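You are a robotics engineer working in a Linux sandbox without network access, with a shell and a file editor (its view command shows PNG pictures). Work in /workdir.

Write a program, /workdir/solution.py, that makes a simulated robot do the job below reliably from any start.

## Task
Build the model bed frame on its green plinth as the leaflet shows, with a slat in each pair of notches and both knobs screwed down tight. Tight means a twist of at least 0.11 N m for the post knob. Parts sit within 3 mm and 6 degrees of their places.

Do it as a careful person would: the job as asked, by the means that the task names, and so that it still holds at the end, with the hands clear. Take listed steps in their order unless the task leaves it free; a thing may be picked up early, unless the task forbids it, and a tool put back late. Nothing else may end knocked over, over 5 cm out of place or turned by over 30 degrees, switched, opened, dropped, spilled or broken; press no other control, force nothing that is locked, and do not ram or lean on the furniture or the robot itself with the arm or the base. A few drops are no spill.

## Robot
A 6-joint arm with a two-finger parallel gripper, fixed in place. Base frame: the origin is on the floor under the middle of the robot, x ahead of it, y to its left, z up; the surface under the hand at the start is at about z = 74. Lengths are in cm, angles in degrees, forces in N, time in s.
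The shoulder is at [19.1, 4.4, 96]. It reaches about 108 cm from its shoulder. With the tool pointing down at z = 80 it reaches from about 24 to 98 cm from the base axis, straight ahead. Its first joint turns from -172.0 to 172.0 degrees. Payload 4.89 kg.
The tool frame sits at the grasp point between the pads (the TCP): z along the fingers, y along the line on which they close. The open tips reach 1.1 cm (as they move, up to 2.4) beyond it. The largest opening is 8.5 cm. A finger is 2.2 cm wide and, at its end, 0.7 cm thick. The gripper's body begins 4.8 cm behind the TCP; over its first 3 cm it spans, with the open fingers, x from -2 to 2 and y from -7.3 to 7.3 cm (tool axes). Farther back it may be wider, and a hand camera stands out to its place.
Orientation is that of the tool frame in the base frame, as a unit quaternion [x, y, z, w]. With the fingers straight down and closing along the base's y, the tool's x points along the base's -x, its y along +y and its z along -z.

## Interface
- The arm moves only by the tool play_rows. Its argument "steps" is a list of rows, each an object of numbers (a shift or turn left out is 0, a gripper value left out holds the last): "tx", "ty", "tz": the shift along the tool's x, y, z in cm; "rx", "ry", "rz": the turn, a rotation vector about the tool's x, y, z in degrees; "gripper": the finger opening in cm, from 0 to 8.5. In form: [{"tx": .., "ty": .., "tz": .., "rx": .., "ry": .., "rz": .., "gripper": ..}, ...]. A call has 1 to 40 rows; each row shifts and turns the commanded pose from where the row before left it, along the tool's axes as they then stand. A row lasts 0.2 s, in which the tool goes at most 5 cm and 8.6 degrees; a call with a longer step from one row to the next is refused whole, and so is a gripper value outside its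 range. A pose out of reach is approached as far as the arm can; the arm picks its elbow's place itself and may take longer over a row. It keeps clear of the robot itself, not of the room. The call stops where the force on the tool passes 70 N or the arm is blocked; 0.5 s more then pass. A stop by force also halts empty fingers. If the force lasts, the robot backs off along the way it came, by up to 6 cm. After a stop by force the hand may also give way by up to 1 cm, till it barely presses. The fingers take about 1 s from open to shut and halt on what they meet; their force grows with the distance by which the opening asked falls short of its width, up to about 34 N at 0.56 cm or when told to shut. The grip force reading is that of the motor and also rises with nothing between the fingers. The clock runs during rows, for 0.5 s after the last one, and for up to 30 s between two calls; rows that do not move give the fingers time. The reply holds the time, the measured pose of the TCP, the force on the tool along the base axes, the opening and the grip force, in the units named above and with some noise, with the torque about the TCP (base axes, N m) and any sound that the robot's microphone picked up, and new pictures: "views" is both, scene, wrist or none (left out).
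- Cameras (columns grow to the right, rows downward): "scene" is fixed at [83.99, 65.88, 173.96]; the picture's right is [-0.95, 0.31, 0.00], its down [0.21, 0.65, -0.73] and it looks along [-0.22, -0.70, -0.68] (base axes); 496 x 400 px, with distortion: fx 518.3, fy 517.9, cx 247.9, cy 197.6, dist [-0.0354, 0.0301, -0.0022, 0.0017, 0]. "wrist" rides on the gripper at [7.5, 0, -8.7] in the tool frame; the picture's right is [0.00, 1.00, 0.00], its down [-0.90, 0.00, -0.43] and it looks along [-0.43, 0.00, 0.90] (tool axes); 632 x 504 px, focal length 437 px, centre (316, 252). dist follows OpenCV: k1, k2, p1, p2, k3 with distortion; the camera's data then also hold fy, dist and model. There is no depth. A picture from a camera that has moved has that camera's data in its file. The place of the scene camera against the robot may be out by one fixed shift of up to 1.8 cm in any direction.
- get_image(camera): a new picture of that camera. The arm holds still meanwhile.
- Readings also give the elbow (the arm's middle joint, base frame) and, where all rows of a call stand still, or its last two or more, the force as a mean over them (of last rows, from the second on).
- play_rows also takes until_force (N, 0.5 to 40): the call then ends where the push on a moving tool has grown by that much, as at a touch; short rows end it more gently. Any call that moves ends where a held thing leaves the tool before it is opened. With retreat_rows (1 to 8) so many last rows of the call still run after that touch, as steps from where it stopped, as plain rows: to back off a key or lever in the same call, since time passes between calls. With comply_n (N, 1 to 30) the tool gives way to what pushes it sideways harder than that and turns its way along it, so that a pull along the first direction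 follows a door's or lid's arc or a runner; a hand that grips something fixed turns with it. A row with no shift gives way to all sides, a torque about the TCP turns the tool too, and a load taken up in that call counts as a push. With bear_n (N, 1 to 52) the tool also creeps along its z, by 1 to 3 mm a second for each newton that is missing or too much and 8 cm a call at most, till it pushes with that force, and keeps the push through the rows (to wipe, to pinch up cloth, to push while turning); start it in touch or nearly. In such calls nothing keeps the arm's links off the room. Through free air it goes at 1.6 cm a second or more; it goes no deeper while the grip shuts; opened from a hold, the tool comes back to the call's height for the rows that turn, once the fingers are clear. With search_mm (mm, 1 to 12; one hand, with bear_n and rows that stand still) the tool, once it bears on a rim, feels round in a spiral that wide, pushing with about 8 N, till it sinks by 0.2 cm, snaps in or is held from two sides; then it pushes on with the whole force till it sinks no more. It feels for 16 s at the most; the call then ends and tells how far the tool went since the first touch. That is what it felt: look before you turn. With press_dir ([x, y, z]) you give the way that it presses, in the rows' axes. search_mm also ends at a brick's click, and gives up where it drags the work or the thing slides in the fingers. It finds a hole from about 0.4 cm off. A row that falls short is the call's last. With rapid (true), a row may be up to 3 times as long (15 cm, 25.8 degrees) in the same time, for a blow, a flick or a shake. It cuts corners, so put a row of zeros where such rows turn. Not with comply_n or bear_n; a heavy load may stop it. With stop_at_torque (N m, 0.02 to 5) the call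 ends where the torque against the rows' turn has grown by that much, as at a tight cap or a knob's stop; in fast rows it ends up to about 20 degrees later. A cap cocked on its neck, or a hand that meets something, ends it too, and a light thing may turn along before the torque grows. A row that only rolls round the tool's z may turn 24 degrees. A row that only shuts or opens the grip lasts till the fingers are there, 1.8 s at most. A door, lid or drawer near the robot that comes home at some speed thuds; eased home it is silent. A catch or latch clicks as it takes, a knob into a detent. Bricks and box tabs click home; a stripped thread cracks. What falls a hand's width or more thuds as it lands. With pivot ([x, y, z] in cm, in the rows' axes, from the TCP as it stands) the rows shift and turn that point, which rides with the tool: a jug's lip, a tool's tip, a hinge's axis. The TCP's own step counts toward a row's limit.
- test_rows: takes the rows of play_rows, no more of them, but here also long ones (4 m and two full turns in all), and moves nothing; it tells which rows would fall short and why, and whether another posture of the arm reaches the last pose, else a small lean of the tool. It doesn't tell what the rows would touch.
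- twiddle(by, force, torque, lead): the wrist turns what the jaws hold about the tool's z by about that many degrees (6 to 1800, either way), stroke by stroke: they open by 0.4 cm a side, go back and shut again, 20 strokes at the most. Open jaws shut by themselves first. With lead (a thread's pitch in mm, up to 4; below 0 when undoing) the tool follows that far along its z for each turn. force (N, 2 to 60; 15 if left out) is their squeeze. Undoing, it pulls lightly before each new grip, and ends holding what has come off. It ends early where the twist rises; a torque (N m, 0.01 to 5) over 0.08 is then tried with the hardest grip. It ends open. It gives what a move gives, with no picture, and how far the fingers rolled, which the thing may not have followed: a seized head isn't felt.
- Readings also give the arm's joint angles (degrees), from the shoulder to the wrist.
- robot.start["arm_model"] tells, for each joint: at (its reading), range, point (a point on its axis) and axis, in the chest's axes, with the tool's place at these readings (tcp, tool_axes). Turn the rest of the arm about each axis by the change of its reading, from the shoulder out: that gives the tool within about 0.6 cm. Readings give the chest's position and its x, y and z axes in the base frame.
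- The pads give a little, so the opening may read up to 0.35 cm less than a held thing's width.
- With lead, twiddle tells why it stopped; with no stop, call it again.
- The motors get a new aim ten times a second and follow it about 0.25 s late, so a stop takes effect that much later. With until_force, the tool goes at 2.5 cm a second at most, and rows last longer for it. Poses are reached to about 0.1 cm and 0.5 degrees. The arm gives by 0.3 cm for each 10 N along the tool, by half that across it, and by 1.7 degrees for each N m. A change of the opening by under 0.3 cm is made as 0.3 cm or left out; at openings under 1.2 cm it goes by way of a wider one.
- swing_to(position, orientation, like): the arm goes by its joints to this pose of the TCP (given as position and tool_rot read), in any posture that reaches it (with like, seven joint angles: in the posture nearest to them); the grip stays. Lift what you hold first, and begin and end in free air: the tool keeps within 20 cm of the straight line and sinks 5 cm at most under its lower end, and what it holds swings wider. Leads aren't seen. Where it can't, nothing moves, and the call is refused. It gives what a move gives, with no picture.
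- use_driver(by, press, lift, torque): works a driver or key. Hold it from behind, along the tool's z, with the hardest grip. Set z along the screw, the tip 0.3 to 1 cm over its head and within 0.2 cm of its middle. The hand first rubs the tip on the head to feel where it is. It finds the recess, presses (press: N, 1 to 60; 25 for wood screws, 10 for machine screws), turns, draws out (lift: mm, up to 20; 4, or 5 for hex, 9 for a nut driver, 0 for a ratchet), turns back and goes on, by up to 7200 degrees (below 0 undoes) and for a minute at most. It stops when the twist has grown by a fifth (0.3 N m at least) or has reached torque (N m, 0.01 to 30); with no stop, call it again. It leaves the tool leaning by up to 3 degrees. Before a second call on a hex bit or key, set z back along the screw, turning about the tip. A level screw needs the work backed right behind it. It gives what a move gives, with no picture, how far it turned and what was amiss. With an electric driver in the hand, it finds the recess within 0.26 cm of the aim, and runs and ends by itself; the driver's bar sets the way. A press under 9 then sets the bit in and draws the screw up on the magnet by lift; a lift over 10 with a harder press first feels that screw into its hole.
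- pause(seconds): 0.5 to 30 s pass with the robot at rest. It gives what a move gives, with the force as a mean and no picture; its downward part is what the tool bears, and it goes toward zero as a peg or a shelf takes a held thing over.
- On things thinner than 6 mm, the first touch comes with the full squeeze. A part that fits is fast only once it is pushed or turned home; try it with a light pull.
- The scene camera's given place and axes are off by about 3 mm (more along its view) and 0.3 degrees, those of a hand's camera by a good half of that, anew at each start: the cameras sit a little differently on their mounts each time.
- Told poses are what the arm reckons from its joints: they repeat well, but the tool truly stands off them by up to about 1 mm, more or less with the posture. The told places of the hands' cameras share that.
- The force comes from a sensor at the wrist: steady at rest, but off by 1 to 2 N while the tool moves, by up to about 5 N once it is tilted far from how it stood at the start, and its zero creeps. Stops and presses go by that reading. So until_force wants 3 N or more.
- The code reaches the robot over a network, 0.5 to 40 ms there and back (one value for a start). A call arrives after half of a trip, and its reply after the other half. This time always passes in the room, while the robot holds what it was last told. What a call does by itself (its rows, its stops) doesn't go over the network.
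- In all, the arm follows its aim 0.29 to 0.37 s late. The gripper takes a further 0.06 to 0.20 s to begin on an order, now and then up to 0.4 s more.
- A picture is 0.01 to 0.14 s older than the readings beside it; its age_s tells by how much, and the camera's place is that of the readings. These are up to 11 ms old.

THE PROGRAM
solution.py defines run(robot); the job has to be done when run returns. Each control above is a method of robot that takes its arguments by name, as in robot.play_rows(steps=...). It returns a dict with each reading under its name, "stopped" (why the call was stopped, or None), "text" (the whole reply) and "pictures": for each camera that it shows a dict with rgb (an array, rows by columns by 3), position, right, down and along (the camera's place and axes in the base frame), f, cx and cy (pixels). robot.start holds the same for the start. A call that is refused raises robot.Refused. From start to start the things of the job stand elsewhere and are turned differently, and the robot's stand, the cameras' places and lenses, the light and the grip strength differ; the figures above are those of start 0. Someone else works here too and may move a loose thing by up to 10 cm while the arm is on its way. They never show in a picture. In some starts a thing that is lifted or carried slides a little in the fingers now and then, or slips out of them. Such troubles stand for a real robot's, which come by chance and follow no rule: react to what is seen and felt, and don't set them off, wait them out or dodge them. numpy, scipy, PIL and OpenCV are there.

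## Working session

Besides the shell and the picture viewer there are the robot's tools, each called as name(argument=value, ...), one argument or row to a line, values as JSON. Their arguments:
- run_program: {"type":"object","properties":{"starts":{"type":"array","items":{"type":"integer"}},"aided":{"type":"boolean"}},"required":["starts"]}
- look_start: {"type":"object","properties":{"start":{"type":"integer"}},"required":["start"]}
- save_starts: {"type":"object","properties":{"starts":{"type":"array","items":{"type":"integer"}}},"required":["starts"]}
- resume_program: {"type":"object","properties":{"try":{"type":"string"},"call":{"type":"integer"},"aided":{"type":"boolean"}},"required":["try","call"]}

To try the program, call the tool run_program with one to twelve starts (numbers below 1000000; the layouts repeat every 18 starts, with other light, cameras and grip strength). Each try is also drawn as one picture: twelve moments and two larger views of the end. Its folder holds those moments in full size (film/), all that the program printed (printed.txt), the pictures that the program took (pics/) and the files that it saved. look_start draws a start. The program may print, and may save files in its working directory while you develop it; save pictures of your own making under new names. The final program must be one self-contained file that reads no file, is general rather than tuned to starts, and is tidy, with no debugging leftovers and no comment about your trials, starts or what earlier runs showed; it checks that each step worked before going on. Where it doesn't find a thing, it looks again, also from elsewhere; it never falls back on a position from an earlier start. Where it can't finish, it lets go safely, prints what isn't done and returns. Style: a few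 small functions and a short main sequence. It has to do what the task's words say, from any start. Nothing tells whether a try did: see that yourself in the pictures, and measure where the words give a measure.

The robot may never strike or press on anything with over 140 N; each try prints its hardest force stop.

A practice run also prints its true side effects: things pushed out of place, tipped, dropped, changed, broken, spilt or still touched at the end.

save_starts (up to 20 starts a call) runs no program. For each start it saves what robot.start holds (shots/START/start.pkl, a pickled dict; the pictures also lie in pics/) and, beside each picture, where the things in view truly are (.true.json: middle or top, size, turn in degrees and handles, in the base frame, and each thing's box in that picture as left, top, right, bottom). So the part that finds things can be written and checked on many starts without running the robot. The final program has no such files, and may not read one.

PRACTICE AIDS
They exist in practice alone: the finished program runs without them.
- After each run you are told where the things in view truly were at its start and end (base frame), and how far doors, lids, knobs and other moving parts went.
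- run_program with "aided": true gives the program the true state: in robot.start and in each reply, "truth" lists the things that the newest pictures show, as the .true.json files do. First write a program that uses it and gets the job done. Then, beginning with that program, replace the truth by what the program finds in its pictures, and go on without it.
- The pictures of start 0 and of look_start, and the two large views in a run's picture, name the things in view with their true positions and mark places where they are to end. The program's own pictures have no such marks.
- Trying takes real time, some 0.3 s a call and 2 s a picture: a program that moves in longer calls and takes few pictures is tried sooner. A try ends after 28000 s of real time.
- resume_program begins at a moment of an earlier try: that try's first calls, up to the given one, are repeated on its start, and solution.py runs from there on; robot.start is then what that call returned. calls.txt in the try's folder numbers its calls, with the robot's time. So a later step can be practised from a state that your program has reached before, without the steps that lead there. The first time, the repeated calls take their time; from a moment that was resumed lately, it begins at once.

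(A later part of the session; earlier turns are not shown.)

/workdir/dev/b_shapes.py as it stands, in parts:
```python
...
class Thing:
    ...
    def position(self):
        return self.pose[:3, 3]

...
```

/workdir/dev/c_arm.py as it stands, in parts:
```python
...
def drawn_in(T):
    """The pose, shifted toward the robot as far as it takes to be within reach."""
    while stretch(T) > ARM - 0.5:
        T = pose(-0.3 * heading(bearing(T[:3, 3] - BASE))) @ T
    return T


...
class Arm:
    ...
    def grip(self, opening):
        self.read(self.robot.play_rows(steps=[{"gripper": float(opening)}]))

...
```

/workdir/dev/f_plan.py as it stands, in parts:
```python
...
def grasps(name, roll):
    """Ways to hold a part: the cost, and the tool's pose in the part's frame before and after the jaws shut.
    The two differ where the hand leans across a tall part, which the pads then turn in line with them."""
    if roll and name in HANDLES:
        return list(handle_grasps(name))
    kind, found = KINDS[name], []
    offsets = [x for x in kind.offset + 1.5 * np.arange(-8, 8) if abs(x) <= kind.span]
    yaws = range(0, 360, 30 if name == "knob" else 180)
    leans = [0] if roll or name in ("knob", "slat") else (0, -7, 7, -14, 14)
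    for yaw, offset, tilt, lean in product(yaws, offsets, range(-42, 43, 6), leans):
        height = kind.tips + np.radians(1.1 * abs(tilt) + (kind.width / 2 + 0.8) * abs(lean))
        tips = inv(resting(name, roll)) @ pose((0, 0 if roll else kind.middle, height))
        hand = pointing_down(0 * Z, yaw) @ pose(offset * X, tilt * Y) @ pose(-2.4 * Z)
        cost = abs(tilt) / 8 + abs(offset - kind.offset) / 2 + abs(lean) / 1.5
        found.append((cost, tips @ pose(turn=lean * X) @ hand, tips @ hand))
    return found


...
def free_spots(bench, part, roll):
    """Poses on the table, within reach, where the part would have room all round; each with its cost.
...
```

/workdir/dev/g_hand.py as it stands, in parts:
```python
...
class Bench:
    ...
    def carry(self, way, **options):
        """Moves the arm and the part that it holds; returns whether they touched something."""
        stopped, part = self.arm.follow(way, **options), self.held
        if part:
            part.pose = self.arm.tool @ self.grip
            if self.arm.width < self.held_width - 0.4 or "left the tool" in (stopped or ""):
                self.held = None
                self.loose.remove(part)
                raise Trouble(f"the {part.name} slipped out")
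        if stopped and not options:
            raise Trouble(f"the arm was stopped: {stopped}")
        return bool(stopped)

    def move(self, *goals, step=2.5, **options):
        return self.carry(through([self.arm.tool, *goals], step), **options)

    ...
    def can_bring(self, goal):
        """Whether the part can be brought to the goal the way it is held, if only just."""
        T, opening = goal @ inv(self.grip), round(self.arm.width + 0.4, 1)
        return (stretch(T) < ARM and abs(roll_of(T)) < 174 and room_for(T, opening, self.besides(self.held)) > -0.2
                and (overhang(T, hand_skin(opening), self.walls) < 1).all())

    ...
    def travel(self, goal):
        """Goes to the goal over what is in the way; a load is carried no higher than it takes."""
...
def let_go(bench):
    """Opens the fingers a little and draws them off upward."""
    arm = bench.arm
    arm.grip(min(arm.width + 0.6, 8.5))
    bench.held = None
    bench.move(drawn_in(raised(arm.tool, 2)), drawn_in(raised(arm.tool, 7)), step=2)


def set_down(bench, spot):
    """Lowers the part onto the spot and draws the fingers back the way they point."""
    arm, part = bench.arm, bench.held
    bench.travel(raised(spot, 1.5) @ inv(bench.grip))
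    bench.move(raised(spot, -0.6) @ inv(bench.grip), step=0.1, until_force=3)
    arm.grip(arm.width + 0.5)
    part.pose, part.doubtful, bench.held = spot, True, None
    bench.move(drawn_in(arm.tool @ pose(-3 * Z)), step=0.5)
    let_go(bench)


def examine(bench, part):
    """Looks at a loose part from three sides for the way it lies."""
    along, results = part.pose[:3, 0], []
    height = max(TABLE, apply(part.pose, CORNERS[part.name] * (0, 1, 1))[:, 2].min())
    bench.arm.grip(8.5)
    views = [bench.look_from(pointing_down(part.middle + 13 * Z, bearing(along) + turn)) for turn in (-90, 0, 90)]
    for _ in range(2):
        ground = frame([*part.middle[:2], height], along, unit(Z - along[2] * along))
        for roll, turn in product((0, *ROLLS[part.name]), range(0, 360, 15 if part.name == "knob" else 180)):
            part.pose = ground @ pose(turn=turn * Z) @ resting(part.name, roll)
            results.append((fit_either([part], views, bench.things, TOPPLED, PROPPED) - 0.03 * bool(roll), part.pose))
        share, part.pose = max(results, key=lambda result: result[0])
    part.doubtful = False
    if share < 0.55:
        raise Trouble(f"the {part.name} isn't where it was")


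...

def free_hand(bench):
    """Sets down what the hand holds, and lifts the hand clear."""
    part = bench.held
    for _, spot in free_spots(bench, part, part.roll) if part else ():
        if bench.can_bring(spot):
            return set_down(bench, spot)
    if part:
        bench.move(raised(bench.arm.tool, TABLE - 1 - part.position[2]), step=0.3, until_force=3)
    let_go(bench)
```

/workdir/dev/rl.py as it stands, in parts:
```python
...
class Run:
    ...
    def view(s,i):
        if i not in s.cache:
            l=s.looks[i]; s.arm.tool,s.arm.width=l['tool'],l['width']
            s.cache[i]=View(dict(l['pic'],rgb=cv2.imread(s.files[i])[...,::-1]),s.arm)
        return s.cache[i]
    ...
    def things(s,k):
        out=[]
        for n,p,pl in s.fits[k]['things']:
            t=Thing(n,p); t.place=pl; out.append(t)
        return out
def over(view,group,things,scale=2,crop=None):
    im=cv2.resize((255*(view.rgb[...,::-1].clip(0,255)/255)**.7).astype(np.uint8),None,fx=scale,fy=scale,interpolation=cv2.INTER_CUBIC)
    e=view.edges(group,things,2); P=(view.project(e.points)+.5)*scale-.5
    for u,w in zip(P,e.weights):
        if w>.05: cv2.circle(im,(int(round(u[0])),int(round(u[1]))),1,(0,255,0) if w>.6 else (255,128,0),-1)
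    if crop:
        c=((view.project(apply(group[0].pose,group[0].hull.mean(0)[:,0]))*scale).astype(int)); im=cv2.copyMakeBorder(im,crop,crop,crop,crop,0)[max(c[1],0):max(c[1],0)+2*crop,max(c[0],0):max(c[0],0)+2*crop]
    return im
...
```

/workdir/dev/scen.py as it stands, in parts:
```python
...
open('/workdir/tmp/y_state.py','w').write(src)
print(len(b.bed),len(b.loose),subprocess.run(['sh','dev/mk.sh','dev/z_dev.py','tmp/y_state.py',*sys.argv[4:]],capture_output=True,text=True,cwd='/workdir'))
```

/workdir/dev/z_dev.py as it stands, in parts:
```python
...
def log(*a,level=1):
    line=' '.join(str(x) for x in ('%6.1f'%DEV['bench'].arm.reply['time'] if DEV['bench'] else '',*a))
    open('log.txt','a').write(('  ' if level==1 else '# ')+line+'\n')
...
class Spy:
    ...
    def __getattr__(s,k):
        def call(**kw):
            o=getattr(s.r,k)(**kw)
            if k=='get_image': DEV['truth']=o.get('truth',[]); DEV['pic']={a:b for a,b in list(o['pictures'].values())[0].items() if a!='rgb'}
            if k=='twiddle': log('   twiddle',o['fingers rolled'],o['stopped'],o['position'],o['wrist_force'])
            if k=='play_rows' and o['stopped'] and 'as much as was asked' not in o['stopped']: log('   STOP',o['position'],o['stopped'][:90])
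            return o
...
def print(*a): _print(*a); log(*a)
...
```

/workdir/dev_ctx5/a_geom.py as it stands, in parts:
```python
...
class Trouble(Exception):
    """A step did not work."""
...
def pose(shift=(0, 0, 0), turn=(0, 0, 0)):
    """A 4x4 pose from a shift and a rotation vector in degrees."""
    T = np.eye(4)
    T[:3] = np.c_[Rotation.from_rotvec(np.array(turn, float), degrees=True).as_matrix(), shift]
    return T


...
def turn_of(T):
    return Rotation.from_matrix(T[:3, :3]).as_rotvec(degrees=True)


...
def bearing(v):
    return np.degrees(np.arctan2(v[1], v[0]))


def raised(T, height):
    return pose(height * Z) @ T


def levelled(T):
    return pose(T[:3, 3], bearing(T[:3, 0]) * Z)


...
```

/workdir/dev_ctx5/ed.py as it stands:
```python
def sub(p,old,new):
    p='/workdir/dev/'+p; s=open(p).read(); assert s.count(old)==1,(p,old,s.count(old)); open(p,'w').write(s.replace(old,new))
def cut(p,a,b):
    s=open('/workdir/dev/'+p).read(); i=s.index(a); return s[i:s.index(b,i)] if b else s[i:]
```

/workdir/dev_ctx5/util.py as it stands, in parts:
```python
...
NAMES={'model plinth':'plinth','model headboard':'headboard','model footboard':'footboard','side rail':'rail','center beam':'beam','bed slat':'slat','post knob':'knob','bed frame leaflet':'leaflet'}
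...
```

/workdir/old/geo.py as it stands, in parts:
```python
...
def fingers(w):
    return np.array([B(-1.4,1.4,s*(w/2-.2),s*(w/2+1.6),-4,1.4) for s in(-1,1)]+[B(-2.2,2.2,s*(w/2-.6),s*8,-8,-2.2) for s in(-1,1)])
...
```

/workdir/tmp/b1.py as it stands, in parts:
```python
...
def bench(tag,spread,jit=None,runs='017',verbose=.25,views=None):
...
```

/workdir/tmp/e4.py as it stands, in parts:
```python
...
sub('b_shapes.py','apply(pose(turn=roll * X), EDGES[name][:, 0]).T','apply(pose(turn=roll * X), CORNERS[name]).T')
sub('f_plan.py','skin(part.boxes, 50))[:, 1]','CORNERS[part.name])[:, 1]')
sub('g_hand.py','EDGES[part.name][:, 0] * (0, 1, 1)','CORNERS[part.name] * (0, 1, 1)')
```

View /workdir/tmp/m.png

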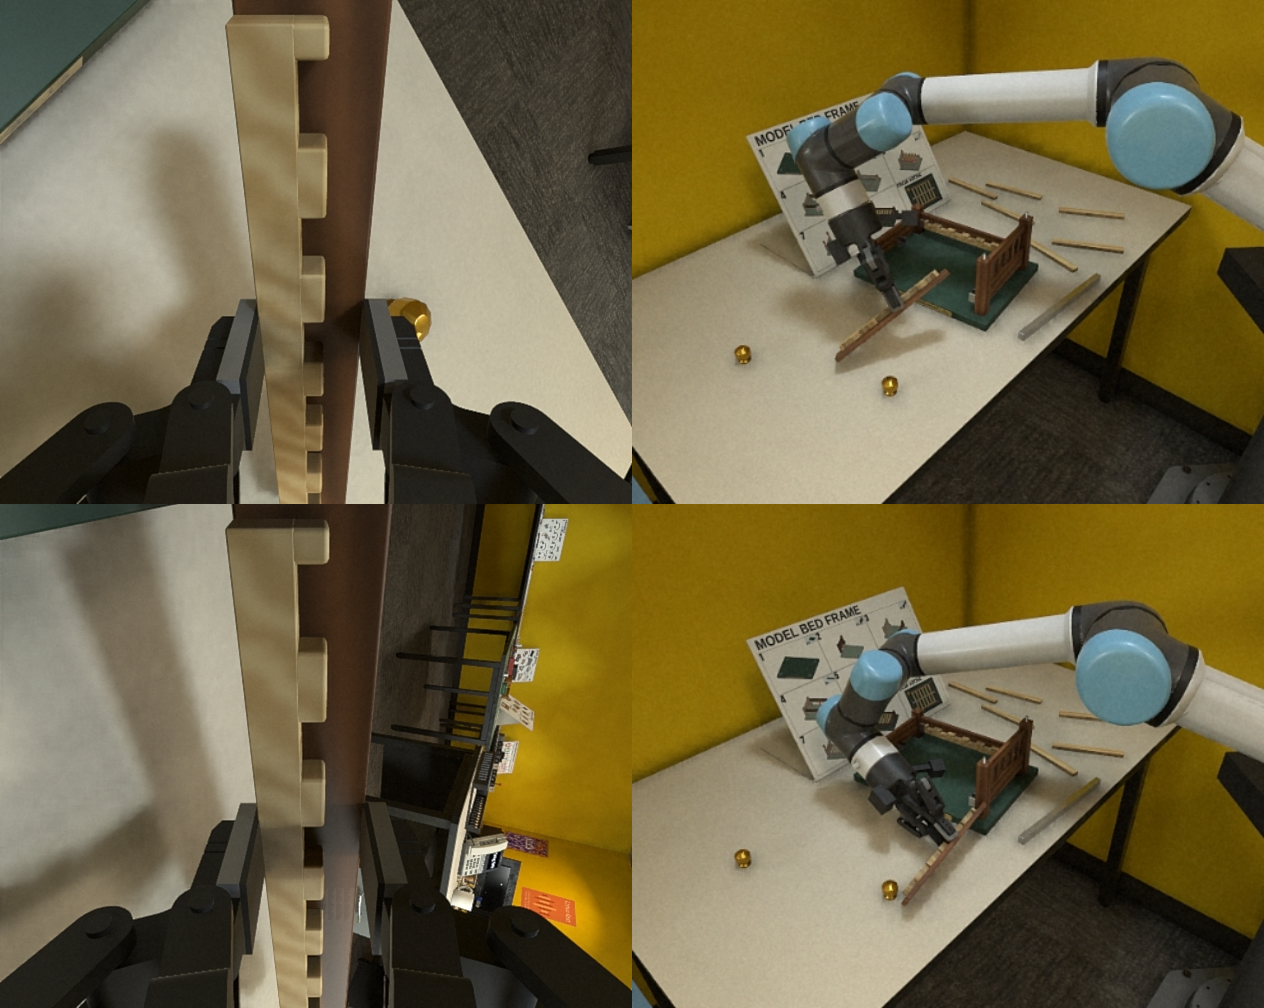

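```bash
cd /workdir; cat > solution.py <<'E'
def run(robot):
    print(robot.start["stopped"], robot.start["position"], robot.start["grip_width"])
    robot.get_image(camera="wrist"); robot.get_image(camera="scene")
E
sed -n '160,170p' runs/043_start100/calls.txt; grep -n "STOP\|Trouble" runs/043_start100/log.txt | head; head -5 runs/043_start100/printed.txt
```

```text
160 548.3 s play_rows
161 549.3 s play_rows
162 551.0 s play_rows
163 559.9 s play_rows
164 562.8 s play_rows
165 564.6 s play_rows
166 568.5 s play_rows
167 568.6 s get_image
168 576.0 s play_rows
169 576.0 s get_image
170 581.4 s play_rows
61:   340.1    STOP [89.82, -12.85, 83.87] stopped in row 10: the held thing left the tool; the commanded pose is now the measured on
62:   342.9 Trouble: the rail slipped out.
84:   541.8    STOP [73.25, -2.08, 79.56] stopped in row 29: the held thing left the tool; the commanded pose is now the measured on
85:   548.3 Trouble: the rail slipped out.
123:   734.4 Trouble: no rail is in sight that can be put in.
161:   942.9 Trouble: no rail is in sight that can be put in.
199:  1150.0 Trouble: no rail is in sight that can be put in.
237:  1357.0 Trouble: no rail is in sight that can be put in.
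275:  1562.5 Trouble: no rail is in sight that can be put in.
313:  1766.2 Trouble: no rail is in sight that can be put in.
Trouble: the rail slipped out.
Trouble: the rail slipped out.
Trouble: no rail is in sight that can be put in.
Trouble: no rail is in sight that can be put in.
Trouble: no rail is in sight that can be put in.
```

resume_program(
  try="043_start100",
  call=162,
  aided=true,
)

```text
start 100: the program ran to its end; ended at 551 s after 2 calls; force stops 0; side effects: bd rail1 is still touched; picture: runs/046_start100/film.png
truly, at the start (base frame, cm): model plinth middle [71.0, -24.1, 74.9], turned -36.0 degrees; model headboard middle [95.2, 10.5, 80.8], turned -53.0 degrees; model footboard middle [61.9, -43.5, 77.6], turned 59.0 degrees; side rail middle [78.3, -3.8, 75.5], turned 135.0 degrees; side rail middle [100.3, -10.0, 75.5], turned 121.0 degrees; center beam middle [50.5, -12.4, 74.8], turned -139.0 degrees; bed slat middle [49.3, -29.5, 74.4], turned -146.0 degrees; bed slat middle [52.2, -57.7, 74.4], turned -124.0 degrees; bed slat middle [40.4, -31.9, 74.4], turned -107.0 degrees; bed slat middle [55.5, -46.8, 74.4], turned -138.0 degrees; bed slat middle [62.4, -59.4, 74.4], turned -135.0 degrees; bed slat middle [35.7, -45.4, 74.4], turned 74.0 degrees; post knob middle [81.5, 5.8, 75.4], turned -171.0 degrees; post knob middle [105.8, -2.3, 75.4], turned 35.0 degrees
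truly, at the end (base frame, cm): model plinth middle [71.0, -24.1, 74.9], turned -36.0 degrees; model headboard middle [61.4, -17.2, 81.8], turned -36.0 degrees; model footboard middle [80.6, -31.0, 78.6], turned 144.0 degrees; side rail middle [66.6, -30.2, 79.5], turned -36.0 degrees; side rail middle [72.2, 1.1, 85.7], turned -127.0 degrees; center beam middle [50.5, -12.4, 74.8], turned -139.0 degrees; bed slat middle [49.3, -29.5, 74.4], turned -146.0 degrees; bed slat middle [52.2, -57.7, 74.4], turned -124.0 degrees; bed slat middle [40.4, -31.9, 74.4], turned -107.0 degrees; bed slat middle [55.5, -46.8, 74.4], turned -138.0 degrees; bed slat middle [62.4, -59.4, 74.4], turned -135.0 degrees; bed slat middle [35.7, -45.4, 74.4], turned 74.0 degrees; post knob middle [81.5, 5.8, 75.4], turned -171.0 degrees; post knob middle [105.8, -2.3, 75.4], turned 35.0 degrees
None [73.26, -2.09, 86.66] 1.89
```

```bash
cd /workdir; cat > tmp/a.py <<'E'
import cv2,glob,numpy as np,sys
ims=[]
for r in sys.argv[1:]:
    fs=sorted(glob.glob(f'/workdir/runs/{r}_*/pics/*.png'))[-2:]
    row=[cv2.resize(cv2.imread(f),(632,504)) for f in fs]; ims.append(np.hstack(row))
cv2.imwrite('/workdir/tmp/m.png',np.vstack(ims))
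E
./py tmp/a.py 046
```

```text
(no output)
```

View /workdir/tmp/m.png

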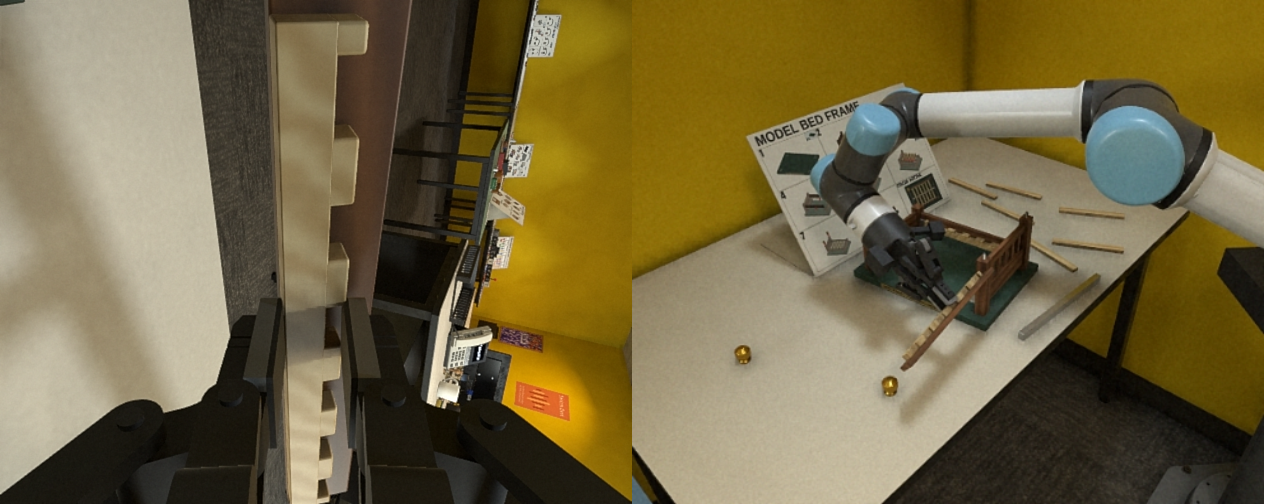

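```bash
cd /workdir; cat > tmp/e.py <<'E'
import sys; sys.path.insert(0,'/workdir/dev')
from ed import *
sub('g_hand.py',cut('g_hand.py','def set_down','def examine'),'''def put_down(bench, depth):
    """Lowers what the hand holds till it bears, and draws the fingers back the way they point."""
    arm = bench.arm
    bench.move(raised(arm.tool, -depth), step=0.1, until_force=3)
    arm.grip(arm.width + 0.5)
    bench.held = None
    bench.move(drawn_in(arm.tool @ pose(-3 * Z)), step=0.5)
    let_go(bench)


def set_down(bench, spot):
    part = bench.held
    bench.travel(raised(spot, 1.5) @ inv(bench.grip))
    put_down(bench, 2.1)
    part.pose, part.doubtful = spot, True


''')
sub('g_hand.py',cut('g_hand.py','def free_hand',''),'''def free_hand(bench):
    """Sets down what the hand holds, and lifts the hand clear. A part that has slipped may still be in the fingers."""
    arm, part = bench.arm, bench.held
    for _, spot in free_spots(bench, part, part.roll) if part else ():
        if bench.can_bring(spot):
            return set_down(bench, spot)
    if arm.reply["finger_force"] > 5 and arm.width > 0.3:
        return put_down(bench, arm.tool[2, 3] - TABLE)
    return let_go(bench)


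''')
sub('g_hand.py','''                self.loose.remove(part)
                raise Trouble(f"the {part.name} slipped out")''','''                self.loose.remove(part)
                self.arm.grip(0)
                raise Trouble(f"the {part.name} has slipped")''')
sub('f_plan.py','height = kind.tips + np.radians','height = (0.2 if roll else kind.tips) + np.radians')
sub('z_dev.py',"log('   STOP',o['position'],o['stopped'][:90])","log('   STOP',o['position'],'w',o['grip_width'],o['stopped'][:60])")
E
./py tmp/e.py; grep -v "find \(slat\|knob\|leaflet\|beam\|rail\|head\|foot\)" runs/043_start104/log.txt | awk '{t=($1=="#")?$2:$1; if (t>1000) print}' | grep -v "map_table\|bed_is_there\|plinth \(AT\|NU\)" | cut -c1-170 | head -70
```

```text
  1008.1    twiddle 0.0 the twist at the wrist rose to the torque asked for [62.58, -56.14, 91.07] [0.0, 0.2, 0.3]
# 1033.8    fit confirm knob SEATED v80 q0.65 [0.04 0.11 0.  ] [-0.  0.  0.] truth [ 0.01 -0.16  0.31] yaw -38.7 tilt 0
# 1033.8    fit confirm knob ASKEW v80 q0.89 [0.04 0.   0.38] [ 0.7 -0.4 -0. ] truth [ 0.01 -0.03 -0.07] yaw -38.7 tilt 0
  1033.8 Trouble: the knob doesn't sit in its place.
# 1126.3    fit find_parts knob ASKEW v92 q0.86 [ 0.03 -0.04 -0.09] [-0.3  0.5 -0. ] 
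  1126.3 survey 12 2 [ 77.9 -51.   41.1 122.1]
# 1137.3    fit tighten knob ROUGHLY v93 q0.90 [-0.05  0.16 -0.  ] [-0.  0. -0.] truth [ 0.07 -0.15 -0.36] yaw -38.7 tilt 0
  1144.0    twiddle 8.0 the twist at the wrist rose to the torque asked for [62.45, -56.18, 91.33] [-0.5, -0.2, 0.4]
# 1169.5    fit confirm knob SEATED v95 q0.51 [-0.   -0.03  0.  ] [-0. -0.  0.] truth [-0.01  0.04  0.28] yaw -39.6 tilt 0
# 1169.5    fit confirm knob ASKEW v95 q0.92 [0.03 0.03 0.34] [ 1.1 -0.5 -0. ] truth [-0.03  0.02 -0.06] yaw -39.6 tilt 0
  1169.5 Trouble: the knob doesn't sit in its place.
# 1264.3    fit find_parts knob ASKEW v107 q0.87 [ 0.01 -0.04 -0.04] [-0.6  0.4 -0. ] 
  1264.3 survey 12 2 [ 78.9 -50.5  40.5 122. ]
# 1276.0    fit tighten knob ROUGHLY v108 q0.86 [-0.06  0.16 -0.  ] [ 0.  0. -0.] truth [ 0.03 -0.1  -0.38] yaw -39.6 tilt 0
  1282.5    twiddle 1.0 the twist at the wrist rose to the torque asked for [62.44, -56.13, 91.25] [-0.3, -0.3, 0.8]
# 1308.0    fit confirm knob SEATED v110 q0.60 [0.02 0.08 0.  ] [-0.  0.  0.] truth [-0.03 -0.07  0.25] yaw -39.6 tilt 0
# 1308.0    fit confirm knob ASKEW v110 q0.94 [ 0.02 -0.    0.31] [ 0.5 -0.1  0. ] truth [-0.02  0.03 -0.06] yaw -39.6 tilt 0
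  1308.0 Trouble: the knob doesn't sit in its place.
# 1397.5    fit find_parts knob ASKEW v122 q0.83 [ 0.    0.   -0.07] [ 0.9  0.2 -0. ] 
  1397.5 survey 12 2 [ 78.6 -50.4  41.3 122.3]
# 1408.6    fit tighten knob ROUGHLY v123 q0.84 [-0.06  0.18 -0.  ] [ 0. -0. -0.] truth [ 0.02 -0.1  -0.33] yaw -39.7 tilt 0
  1413.3    twiddle 1.0 the twist at the wrist rose to the torque asked for [62.51, -56.19, 91.23] [-0.9, 0.1, 0.9]
# 1438.3    fit confirm knob SEATED v125 q0.62 [ 0.02 -0.04  0.  ] [ 0. -0. -0.] truth [0.01 0.02 0.21] yaw -39.8 tilt 0
# 1438.3    fit confirm knob ASKEW v125 q0.92 [0.01 0.03 0.27] [ 0.7 -0.1 -0. ] truth [ 0.02 -0.03 -0.07] yaw -39.8 tilt 0
  1438.3 knob
  1464.9    examine knob roll 0 [ 65.42 -18.19  75.45] -180 truth [ 0.02  0.01 -0.05] yaw -47.0 tilt 0 {0: 0.92, 90: 0.6, 140: 0.6}
# 1506.8    fit take knob ROUGHLY v129 q0.93 [ 0.07  0.03 -0.  ] [-0.  0.  0.] truth [-0.04 -0.02 -0.05] yaw -47.0 tilt 0
# 1509.0    fit take knob SEATED v130 q0.89 [-0.   -0.02 -0.  ] [ 0. -0.  0.] truth [-0.04  0.   -0.05] yaw -47.0 tilt 0
# 1528.6    fit line_up knob AS_GRIPPED v131 q0.90 [0.03 0.02 0.  ] [-0. -0.  0.] truth [-0.1   0.    0.04] yaw -46.5 tilt 0
# 1528.6    fit line_up knob SLID v131 q0.89 [ 0.06  0.02 -0.01] [-0.  -0.4 -0. ] truth [-0.11 -0.    0.05] yaw -46.5 tilt 0
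# 1534.6    down 0.15 
# 1543.7    fit tighten knob ROUGHLY v132 q0.93 [ 0.05 -0.09  0.  ] [ 0. -0. -0.] truth [-0.01  0.09  0.17] yaw -45.6 tilt 0
  1549.7    twiddle 1070.0 None [53.85, -42.6, 91.04] [-0.4, -0.4, 0.2]
  1617.8    twiddle 900.0 None [53.8, -42.65, 90.79] [-0.8, 0.4, 0.4]
  1683.1    twiddle 127.0 the twist at the wrist rose to the torque asked for [53.75, -42.69, 90.78] [-1.3, -0.6, 0.2]
  1708.9    twiddle 0.0 the twist at the wrist rose to the torque asked for [53.78, -42.67, 90.71] [0.0, -0.2, -0.4]
# 1736.7    fit confirm knob SEATED v134 q0.74 [-0.   -0.11  0.  ] [0. 0. 0.] truth [0.02 0.18 0.22] yaw -46.7 tilt 0
# 1736.7    fit confirm knob ASKEW v134 q0.93 [-0.01 -0.02  0.29] [-0.6  0.2  0. ] truth [ 0.03  0.07 -0.07] yaw -46.7 tilt 0
  1736.7 Trouble: the knob doesn't sit in its place.
# 1827.6    fit find_parts knob ASKEW v146 q0.89 [ 0.03  0.04 -0.06] [0.5 0.4 0. ] 
  1827.6 survey 13 1 [ 41.2 122.6  78.  -51.1]
# 1835.7    fit tighten knob ROUGHLY v147 q0.80 [-0.07  0.18 -0.  ] [-0. -0.  0.] truth [ 0.07 -0.09 -0.35] yaw -46.7 tilt 0
  1840.6    twiddle 0.0 the twist at the wrist rose to the torque asked for [53.86, -42.7, 91.28] [-1.0, -0.3, 0.0]
# 1865.6    fit confirm knob SEATED v149 q0.72 [-0.02 -0.08  0.  ] [ 0. -0.  0.] truth [-0.    0.17  0.21] yaw -42.8 tilt 0
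# 1865.6    fit confirm knob ASKEW v149 q0.94 [-0.02  0.02  0.27] [-0.2 -0.1  0. ] truth [-0.    0.07 -0.06] yaw -42.8 tilt 0
  1871.6 The bed is built.
  1871.6 real 3293 s cpu 411
```

```bash
cd /workdir; grep -h "confirm knob ASKEW" runs/043_*/log.txt | cut -c1-120; cat > tmp/a.py <<'E'
import sys; sys.path.insert(0,'/workdir/dev')
from rl import *
for s in (104,106,101,98,96):
    r=Run(f'043_start{s}'); print(s); last=-99
    for k,f in enumerate(r.fits):
        t=r.looks[f['views'][-1]]['time']
        if 'confirm' in f['why'] and f['kind']=='ASKEW' and t>last+100:
            last=t; th=r.things(k); print('  %.0f plinth z %.2f tilt %s'%(t,th[0].position[2]-74,turn_of(inv(levelled(th[0].pose))@th[0].pose)[:2]),'head z %.2f'%(th[1].position[2]-75))
E
./py tmp/a.py
```

```text
# 1052.2    fit confirm knob ASKEW v81 q0.83 [0.04 0.04 0.08] [-0.1 -0.2 -0. ] truth [ 0.06 -0.01 -0.01] yaw -62.0 tilt 
# 1298.1    fit confirm knob ASKEW v87 q0.84 [-0.02 -0.02  0.05] [-0.3  0.7 -0. ] truth [ 0.12 -0.01  0.02] yaw 84.8 til
# 1009.1    fit confirm knob ASKEW v79 q0.95 [-0.01  0.04  0.06] [ 0.5  0.1 -0. ] truth [-0.01  0.02  0.03] yaw 37.4 til
# 1251.6    fit confirm knob ASKEW v85 q0.94 [-0.02 -0.04 -0.02] [-0.   0.3 -0. ] truth [-0.02 -0.04  0.06] yaw -51.5 ti
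# 1040.6    fit confirm knob ASKEW v79 q0.82 [0.06 0.04 0.13] [ 0.3 -0.7 -0. ] truth [ 0.03 -0.04  0.01] yaw -80.0 tilt 
# 1287.3    fit confirm knob ASKEW v85 q0.82 [-0.   -0.03  0.02] [-0.5  0.6 -0. ] truth [0.04 0.01 0.01] yaw 17.7 tilt 0
# 1033.8    fit confirm knob ASKEW v80 q0.89 [0.04 0.   0.38] [ 0.7 -0.4 -0. ] truth [ 0.01 -0.03 -0.07] yaw -38.7 tilt 
# 1169.5    fit confirm knob ASKEW v95 q0.92 [0.03 0.03 0.34] [ 1.1 -0.5 -0. ] truth [-0.03  0.02 -0.06] yaw -39.6 tilt 
# 1308.0    fit confirm knob ASKEW v110 q0.94 [ 0.02 -0.    0.31] [ 0.5 -0.1  0. ] truth [-0.02  0.03 -0.06] yaw -39.6 t
# 1438.3    fit confirm knob ASKEW v125 q0.92 [0.01 0.03 0.27] [ 0.7 -0.1 -0. ] truth [ 0.02 -0.03 -0.07] yaw -39.8 tilt
# 1736.7    fit confirm knob ASKEW v134 q0.93 [-0.01 -0.02  0.29] [-0.6  0.2  0. ] truth [ 0.03  0.07 -0.07] yaw -46.7 t
# 1865.6    fit confirm knob ASKEW v149 q0.94 [-0.02  0.02  0.27] [-0.2 -0.1  0. ] truth [-0.    0.07 -0.06] yaw -42.8 t
# 1012.3    fit confirm knob ASKEW v79 q0.95 [-0.   -0.    0.17] [ 0.6  0.4 -0. ] truth [ 0.1  -0.02  0.02] yaw 76.5 til
# 1253.2    fit confirm knob ASKEW v85 q0.95 [-0.01 -0.02  0.18] [-0.1  0.1 -0. ] truth [ 0.05  0.   -0.04] yaw 87.3 til
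# 1335.2    fit confirm knob ASKEW v106 q0.76 [-0.02  0.07 -0.22] [ 0.6 -0.7  0. ] truth [0.09 0.06 0.12] yaw 73.7 tilt 
# 1581.5    fit confirm knob ASKEW v112 q0.71 [ 0.06 -0.04 -0.12] [-0.1 -0.3  0. ] truth [ 0.02 -0.01  0.14] yaw -12.3 t
# 1008.7    fit confirm knob ASKEW v79 q0.84 [-0.03  0.03  0.16] [0.2 1.4 0. ] truth [-0.01  0.01 -0.03] yaw 46.3 tilt 0
# 1245.1    fit confirm knob ASKEW v85 q0.86 [0.01 0.03 0.1 ] [-0.2  0.1  0. ] truth [ 0.05 -0.01 -0.05] yaw 28.1 tilt 0
# 1022.1    fit confirm knob ASKEW v79 q0.91 [ 0.02 -0.02  0.18] [ 0.4 -0.3 -0. ] truth [-0.02  0.02 -0.04] yaw -28.6 ti
# 1257.3    fit confirm knob ASKEW v85 q0.86 [ 0.02 -0.02  0.19] [-0.2 -0.2 -0. ] truth [-0.07  0.02 -0.05] yaw 40.1 til
# 1028.7    fit confirm knob ASKEW v79 q0.87 [ 0.03 -0.02  0.1 ] [ 0.7 -0.7  0. ] truth [-0.03 -0.01  0.07] yaw -69.7 ti
# 1266.9    fit confirm knob ASKEW v85 q0.86 [0.02 0.   0.1 ] [-0.4  0.3 -0. ] truth [-0.02  0.    0.07] yaw 18.2 tilt 0
# 1273.6    fit confirm knob ASKEW v103 q0.83 [-0.02 -0.04  0.15] [0.3 1.  0. ] truth [-0.12 -0.    0.04] yaw -30.0 tilt
# 1512.0    fit confirm knob ASKEW v109 q0.79 [-0.02  0.02  0.17] [ 0.5  0.5 -0. ] truth [-0.03 -0.    0.08] yaw -58.8 t
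# 1023.2    fit confirm knob ASKEW v79 q0.82 [-0.07  0.13  0.05] [ 0.6  1.5 -0. ] truth [-0.04  0.02 -0.05] yaw 69.7 til
# 1264.6    fit confirm knob ASKEW v85 q0.86 [-0.04  0.    0.07] [-0.4  1.1 -0. ] truth [-0.04 -0.02 -0.09] yaw 35.7 til
104
  242 plinth z 0.01 tilt [-0.048 -0.007] head z 0.01
  348 plinth z -0.04 tilt [-0.09   0.001] head z -0.04
  451 plinth z -0.07 tilt [-0.035  0.022] head z -0.07
  588 plinth z -0.06 tilt [0.034 0.08 ] head z -0.04
  730 plinth z -0.04 tilt [ 0.037 -0.049] head z -0.05
  1034 plinth z -0.21 tilt [-0.201 -0.325] head z -0.28
  1170 plinth z -0.16 tilt [ 0.029 -0.266] head z -0.22
  1308 plinth z -0.14 tilt [ 0.138 -0.177] head z -0.18
  1438 plinth z -0.11 tilt [ 0.181 -0.066] head z -0.12
  1737 plinth z -0.16 tilt [-0.05  -0.047] head z -0.17
  1866 plinth z -0.18 tilt [0.035 0.062] head z -0.17
106
  229 plinth z -0.04 tilt [-0.027  0.056] head z -0.03
  329 plinth z 0.01 tilt [ 0.105 -0.127] head z -0.02
  441 plinth z -0.00 tilt [-0.213 -0.034] head z -0.01
  585 plinth z -0.04 tilt [ 0.048 -0.036] head z -0.05
  714 plinth z -0.08 tilt [-0.011  0.427] head z 0.02
  1008 plinth z -0.05 tilt [-0.007  0.506] head z 0.06
  1335 plinth z 0.07 tilt [-0.099  0.303] head z 0.14
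  1582 plinth z -0.01 tilt [-0.165  0.236] head z 0.05
101
  236 plinth z -0.01 tilt [0.051 0.058] head z -0.00
  339 plinth z -0.02 tilt [0.233 0.039] head z -0.01
  442 plinth z -0.03 tilt [0.171 0.027] head z -0.02
  588 plinth z -0.02 tilt [0.339 0.145] head z 0.02
  712 plinth z 0.01 tilt [0.345 0.278] head z 0.07
  818 plinth z 0.03 tilt [0.167 0.291] head z 0.09
  1052 plinth z 0.07 tilt [ 0.287 -0.253] head z 0.01
  1298 plinth z -0.00 tilt [ 0.093 -0.095] head z -0.02
98
  231 plinth z 0.03 tilt [ 0.069 -0.158] head z -0.00
  505 plinth z -0.02 tilt [ 0.147 -0.24 ] head z -0.07
  674 plinth z -0.02 tilt [ 0.119 -0.168] head z -0.05
  807 plinth z 0.01 tilt [ 0.02  -0.173] head z -0.03
  909 plinth z -0.02 tilt [ 0.025 -0.3  ] head z -0.09
  1035 plinth z -0.05 tilt [ 0.111 -0.176] head z -0.08
  1274 plinth z -0.07 tilt [ 0.073 -0.342] head z -0.15
  1512 plinth z -0.17 tilt [ 0.089 -0.167] head z -0.21
96
  239 plinth z 0.02 tilt [-0.072 -0.109] head z -0.01
  382 plinth z 0.01 tilt [-0.116 -0.202] head z -0.03
  522 plinth z 0.02 tilt [-0.163 -0.083] head z -0.00
  685 plinth z 0.01 tilt [ 0.107 -0.015] head z 0.01
  1022 plinth z 0.00 tilt [-0.122 -0.456] head z -0.10
  1257 plinth z 0.01 tilt [-0.111 -0.439] head z -0.09
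```

```bash
cd /workdir; grep -v "find " runs/043_start106/log.txt | awk '{t=($1=="#")?$2:$1; if (t>700 && t<1060) print}' | grep -v "map_table\|bed_is_there\|NUDGED\|SLID\|take" | cut -c1-150 | head -90
```

```text
#  713.5    fit confirm plinth AT_REST v65 q0.78 [-0.08  0.01  0.01] [ 0.1 -0.2  0.3] 
#  713.5    fit confirm slat SEATED v65 q0.95 [ 0.02  0.   -0.  ] [0.  0.  0.2] truth [ 0.02 -0.06  0.09] yaw 0.4 tilt 0
#  713.5    fit confirm slat ASKEW v65 q0.95 [ 0.04  0.   -0.  ] [0.3 0.1 0.2] truth [-0.   -0.06  0.1 ] yaw 0.4 tilt 0
   713.5 slat
#  738.2    fit line_up slat AS_GRIPPED v68 q1.00 [ 0.07 -0.09 -0.  ] [ 0.   0.  -0.2] truth [-0.07  0.01 -0.04] yaw 0.6 tilt 0
#  738.2    fit line_up plinth AT_REST v68 q0.76 [ 0.04 -0.04  0.01] [-0.1  0.2 -0.1] 
   748.1    WIGGLE -0.13
   751.3    WIGGLE -0.16
   751.3    down 0.47 NOT IN
#  753.2    fit line_up slat AS_GRIPPED v69 q0.84 [-0.01  0.01 -0.  ] [ 0.  -0.  -0.3] truth [-0.08  0.07  0.12] yaw -0.0 tilt 5
#  753.2    fit line_up plinth AT_REST v69 q0.74 [-0.07  0.05 -0.05] [-0.1  0.2 -0.2] 
   762.7    WIGGLE -0.42
   765.9    WIGGLE -0.19
   765.9    down 0.46 NOT IN
#  767.8    fit line_up slat AS_GRIPPED v70 q0.97 [0.03 0.01 0.  ] [ 0.  -0.  -0.2] truth [-0.1   0.02  0.05] yaw 0.1 tilt 3
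#  767.8    fit line_up plinth AT_REST v70 q0.72 [-0.    0.01 -0.01] [-0.  0.  0.] 
   775.4    WIGGLE -0.26
   778.5    WIGGLE -0.25
   778.5    down 0.65 NOT IN
   778.5 Trouble: the slat doesn't go in.
   778.5    SET DOWN [ 51.28 -46.17  74.  ] roll 0 hand 5 -> 5
   890.6 survey 10 4 [ 87.8 -51.3  32.8 122.6]
   890.6 slat
   924.5    examine slat roll 0 [ 51.27 -46.14  74.36] 139 truth [ 0.   -0.05  0.03] yaw 0.4 tilt 0 {0: 0.94, 90: 0.79}
#  950.2    fit line_up slat AS_GRIPPED v88 q1.00 [ 0.08 -0.1  -0.  ] [-0.  -0.  -0.2] truth [-0.08  0.01  0.04] yaw 0.6 tilt 2
#  950.2    fit line_up plinth AT_REST v88 q0.69 [-0.01 -0.02 -0.04] [-0.1  0.3 -0.2] 
   960.0    WIGGLE -0.47
   963.1    WIGGLE -0.14
   963.1    down 0.40 NOT IN
#  965.1    fit line_up slat AS_GRIPPED v89 q0.93 [0.01 0.02 0.  ] [ 0.  -0.  -0.2] truth [-0.06  0.05  0.17] yaw -0.0 tilt 4
#  965.1    fit line_up plinth AT_REST v89 q0.73 [-0.01 -0.    0.  ] [-0.   0.1 -0.1] 
   974.2    WIGGLE -0.42
   977.3    WIGGLE -0.20
   977.3    down 0.53 NOT IN
#  979.3    fit line_up slat AS_GRIPPED v90 q0.94 [0.01 0.   0.  ] [ 0.  -0.  -0.2] truth [-0.13  0.07  0.09] yaw 0.2 tilt 4
#  979.3    fit line_up plinth AT_REST v90 q0.74 [0.01 0.01 0.02] [-0.  0.  0.] 
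   988.8    WIGGLE -0.61
   991.9    WIGGLE -0.19
#  991.9    down 0.37 
# 1008.4    fit confirm plinth AT_REST v92 q0.70 [-0.02 -0.02  0.05] [ 0.3 -0.3  0.1] 
# 1008.4    fit confirm slat SEATED v92 q0.95 [0.02 0.02 0.  ] [0.  0.  0.2] truth [ 0.08 -0.09  0.11] yaw -0.3 tilt 0
# 1008.4    fit confirm slat ASKEW v92 q0.95 [0.03 0.02 0.02] [0.7 0.1 0.2] truth [ 0.07 -0.09  0.09] yaw -0.3 tilt 0
  1008.4 slat
  1036.1    examine slat roll 0 [ 73.5  -53.77  74.32] 49 truth [0.06 0.04 0.08] yaw -0.0 tilt 0 {0: 0.94, 90: 0.66}
```

```bash
cd /workdir; grep calibrate runs/043_*/log.txt | cut -c6-; cat > tmp/a.py <<'E'
import sys; sys.path.insert(0,'/workdir/dev')
from rl import *
r=Run('043_start106')
k=[k for k,f in enumerate(r.fits) if f['views']==[68] and f['kind']=='AT_REST'][0]
th=r.things(k+2)
tr=r.looks[68]['truth']
for t in th:
    if t.position[2]>74.5 or t.name=='plinth':
        c=[u for u in tr if NAMES.get(u['name'])==t.name]
        if c:
            u=min(c,key=lambda u:norm(u['centre']-t.middle)); y=u['yaw']+{'headboard':-90,'footboard':-90,'slat':90}.get(t.name,0)
            print(t.name,(u['centre']-t.middle)@th[0].pose[:3,:3],'yaw %.2f'%((y-bearing(t.pose[:3,0])+90)%180-90), 'rel',(inv(th[0].pose@t.place)@t.pose)[:3,3],turn_of(inv(th[0].pose@t.place)@t.pose))
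g=[th[i] for i in r.fits[k]['group']]
cv2.imwrite('/workdir/tmp/m.png',over(r.view(68),g,th,2))
E
./py tmp/a.py
```

```text
043_start100/log.txt:    75.4 calibrate 1.00 [ 0.09 -0.26 -0.18] [ 0.  0. -0.]
043_start101/log.txt:    72.2 calibrate 1.00 [ 0.07 -0.02 -0.07] [0. 0. 0.]
043_start102/log.txt:    72.4 calibrate 1.00 [-0.03  0.12  0.02] [-0.  0.  0.]
043_start103/log.txt:    73.2 calibrate 1.00 [ 0.02 -0.05 -0.18] [-0. -0. -0.]
043_start104/log.txt:    73.2 calibrate 1.00 [-0.08 -0.07 -0.06] [-0. -0. -0.]
043_start105/log.txt:    74.5 calibrate 0.99 [ 0.06  0.06 -0.14] [-0.  0.  0.]
043_start106/log.txt:    74.7 calibrate 1.00 [ 0.09 -0.11  0.06] [0. 0. 0.]
043_start107/log.txt:    75.1 calibrate 1.00 [ 0.03  0.11 -0.33] [-0.  0.  0.]
043_start96/log.txt:    74.3 calibrate 1.00 [0.11 0.   0.38] [-0.  0.  0.]
043_start97/log.txt:    77.1 calibrate 1.00 [-0.2  -0.19  0.38] [ 0. -0. -0.]
043_start98/log.txt:    73.0 calibrate 1.00 [-0.07  0.08  0.19] [-0.  0.  0.]
043_start99/log.txt:    75.7 calibrate 0.99 [ 0.13  0.06 -0.52] [-0.  0.  0.]
plinth [0.079 0.015 0.062] yaw 0.47 rel [0. 0. 0.] [0. 0. 0.]
headboard [-0.02   0.059 -0.063] yaw 0.00 rel [ 0.158 -0.044  0.   ] [0.057 0.025 0.462]
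footboard [-0.167  0.013  0.286] yaw -0.04 rel [ 0.096 -0.147 -0.1  ] [-0.037  0.001  0.508]
rail [0.045 0.07  0.099] yaw 0.28 rel [ 0.046 -0.154 -0.051] [-0.105  0.127  0.183]
rail [-0.044  0.044  0.125] yaw 0.50 rel [ 0.13   0.09  -0.048] [-0.203 -0.101 -0.036]
beam [0.131 0.065 0.221] yaw 0.26 rel [-0.091 -0.104 -0.157] [-3.302  0.208  0.211]
slat [ 0.058  0.017 -0.044] yaw 0.13 rel [-0.152  0.083 -0.034] [ 0.029 -0.025  0.336]
slat [ 0.042 -0.024 -0.001] yaw -0.18 rel [-0.084  0.073 -0.041] [0.036 0.05  0.645]
slat [0.029 0.019 0.041] yaw -0.16 rel [-0.1    0.066 -0.048] [-0.021  0.131  0.62 ]
slat [0.002 0.052 0.084] yaw 0.59 rel [-0.105  0.042 -0.054] [-0.427 -0.008  0.877]
slat [-0.421 -0.448 -0.288] yaw 0.70 rel [6.216 0.492 8.861] [-0.357 -0.16  90.764]
```

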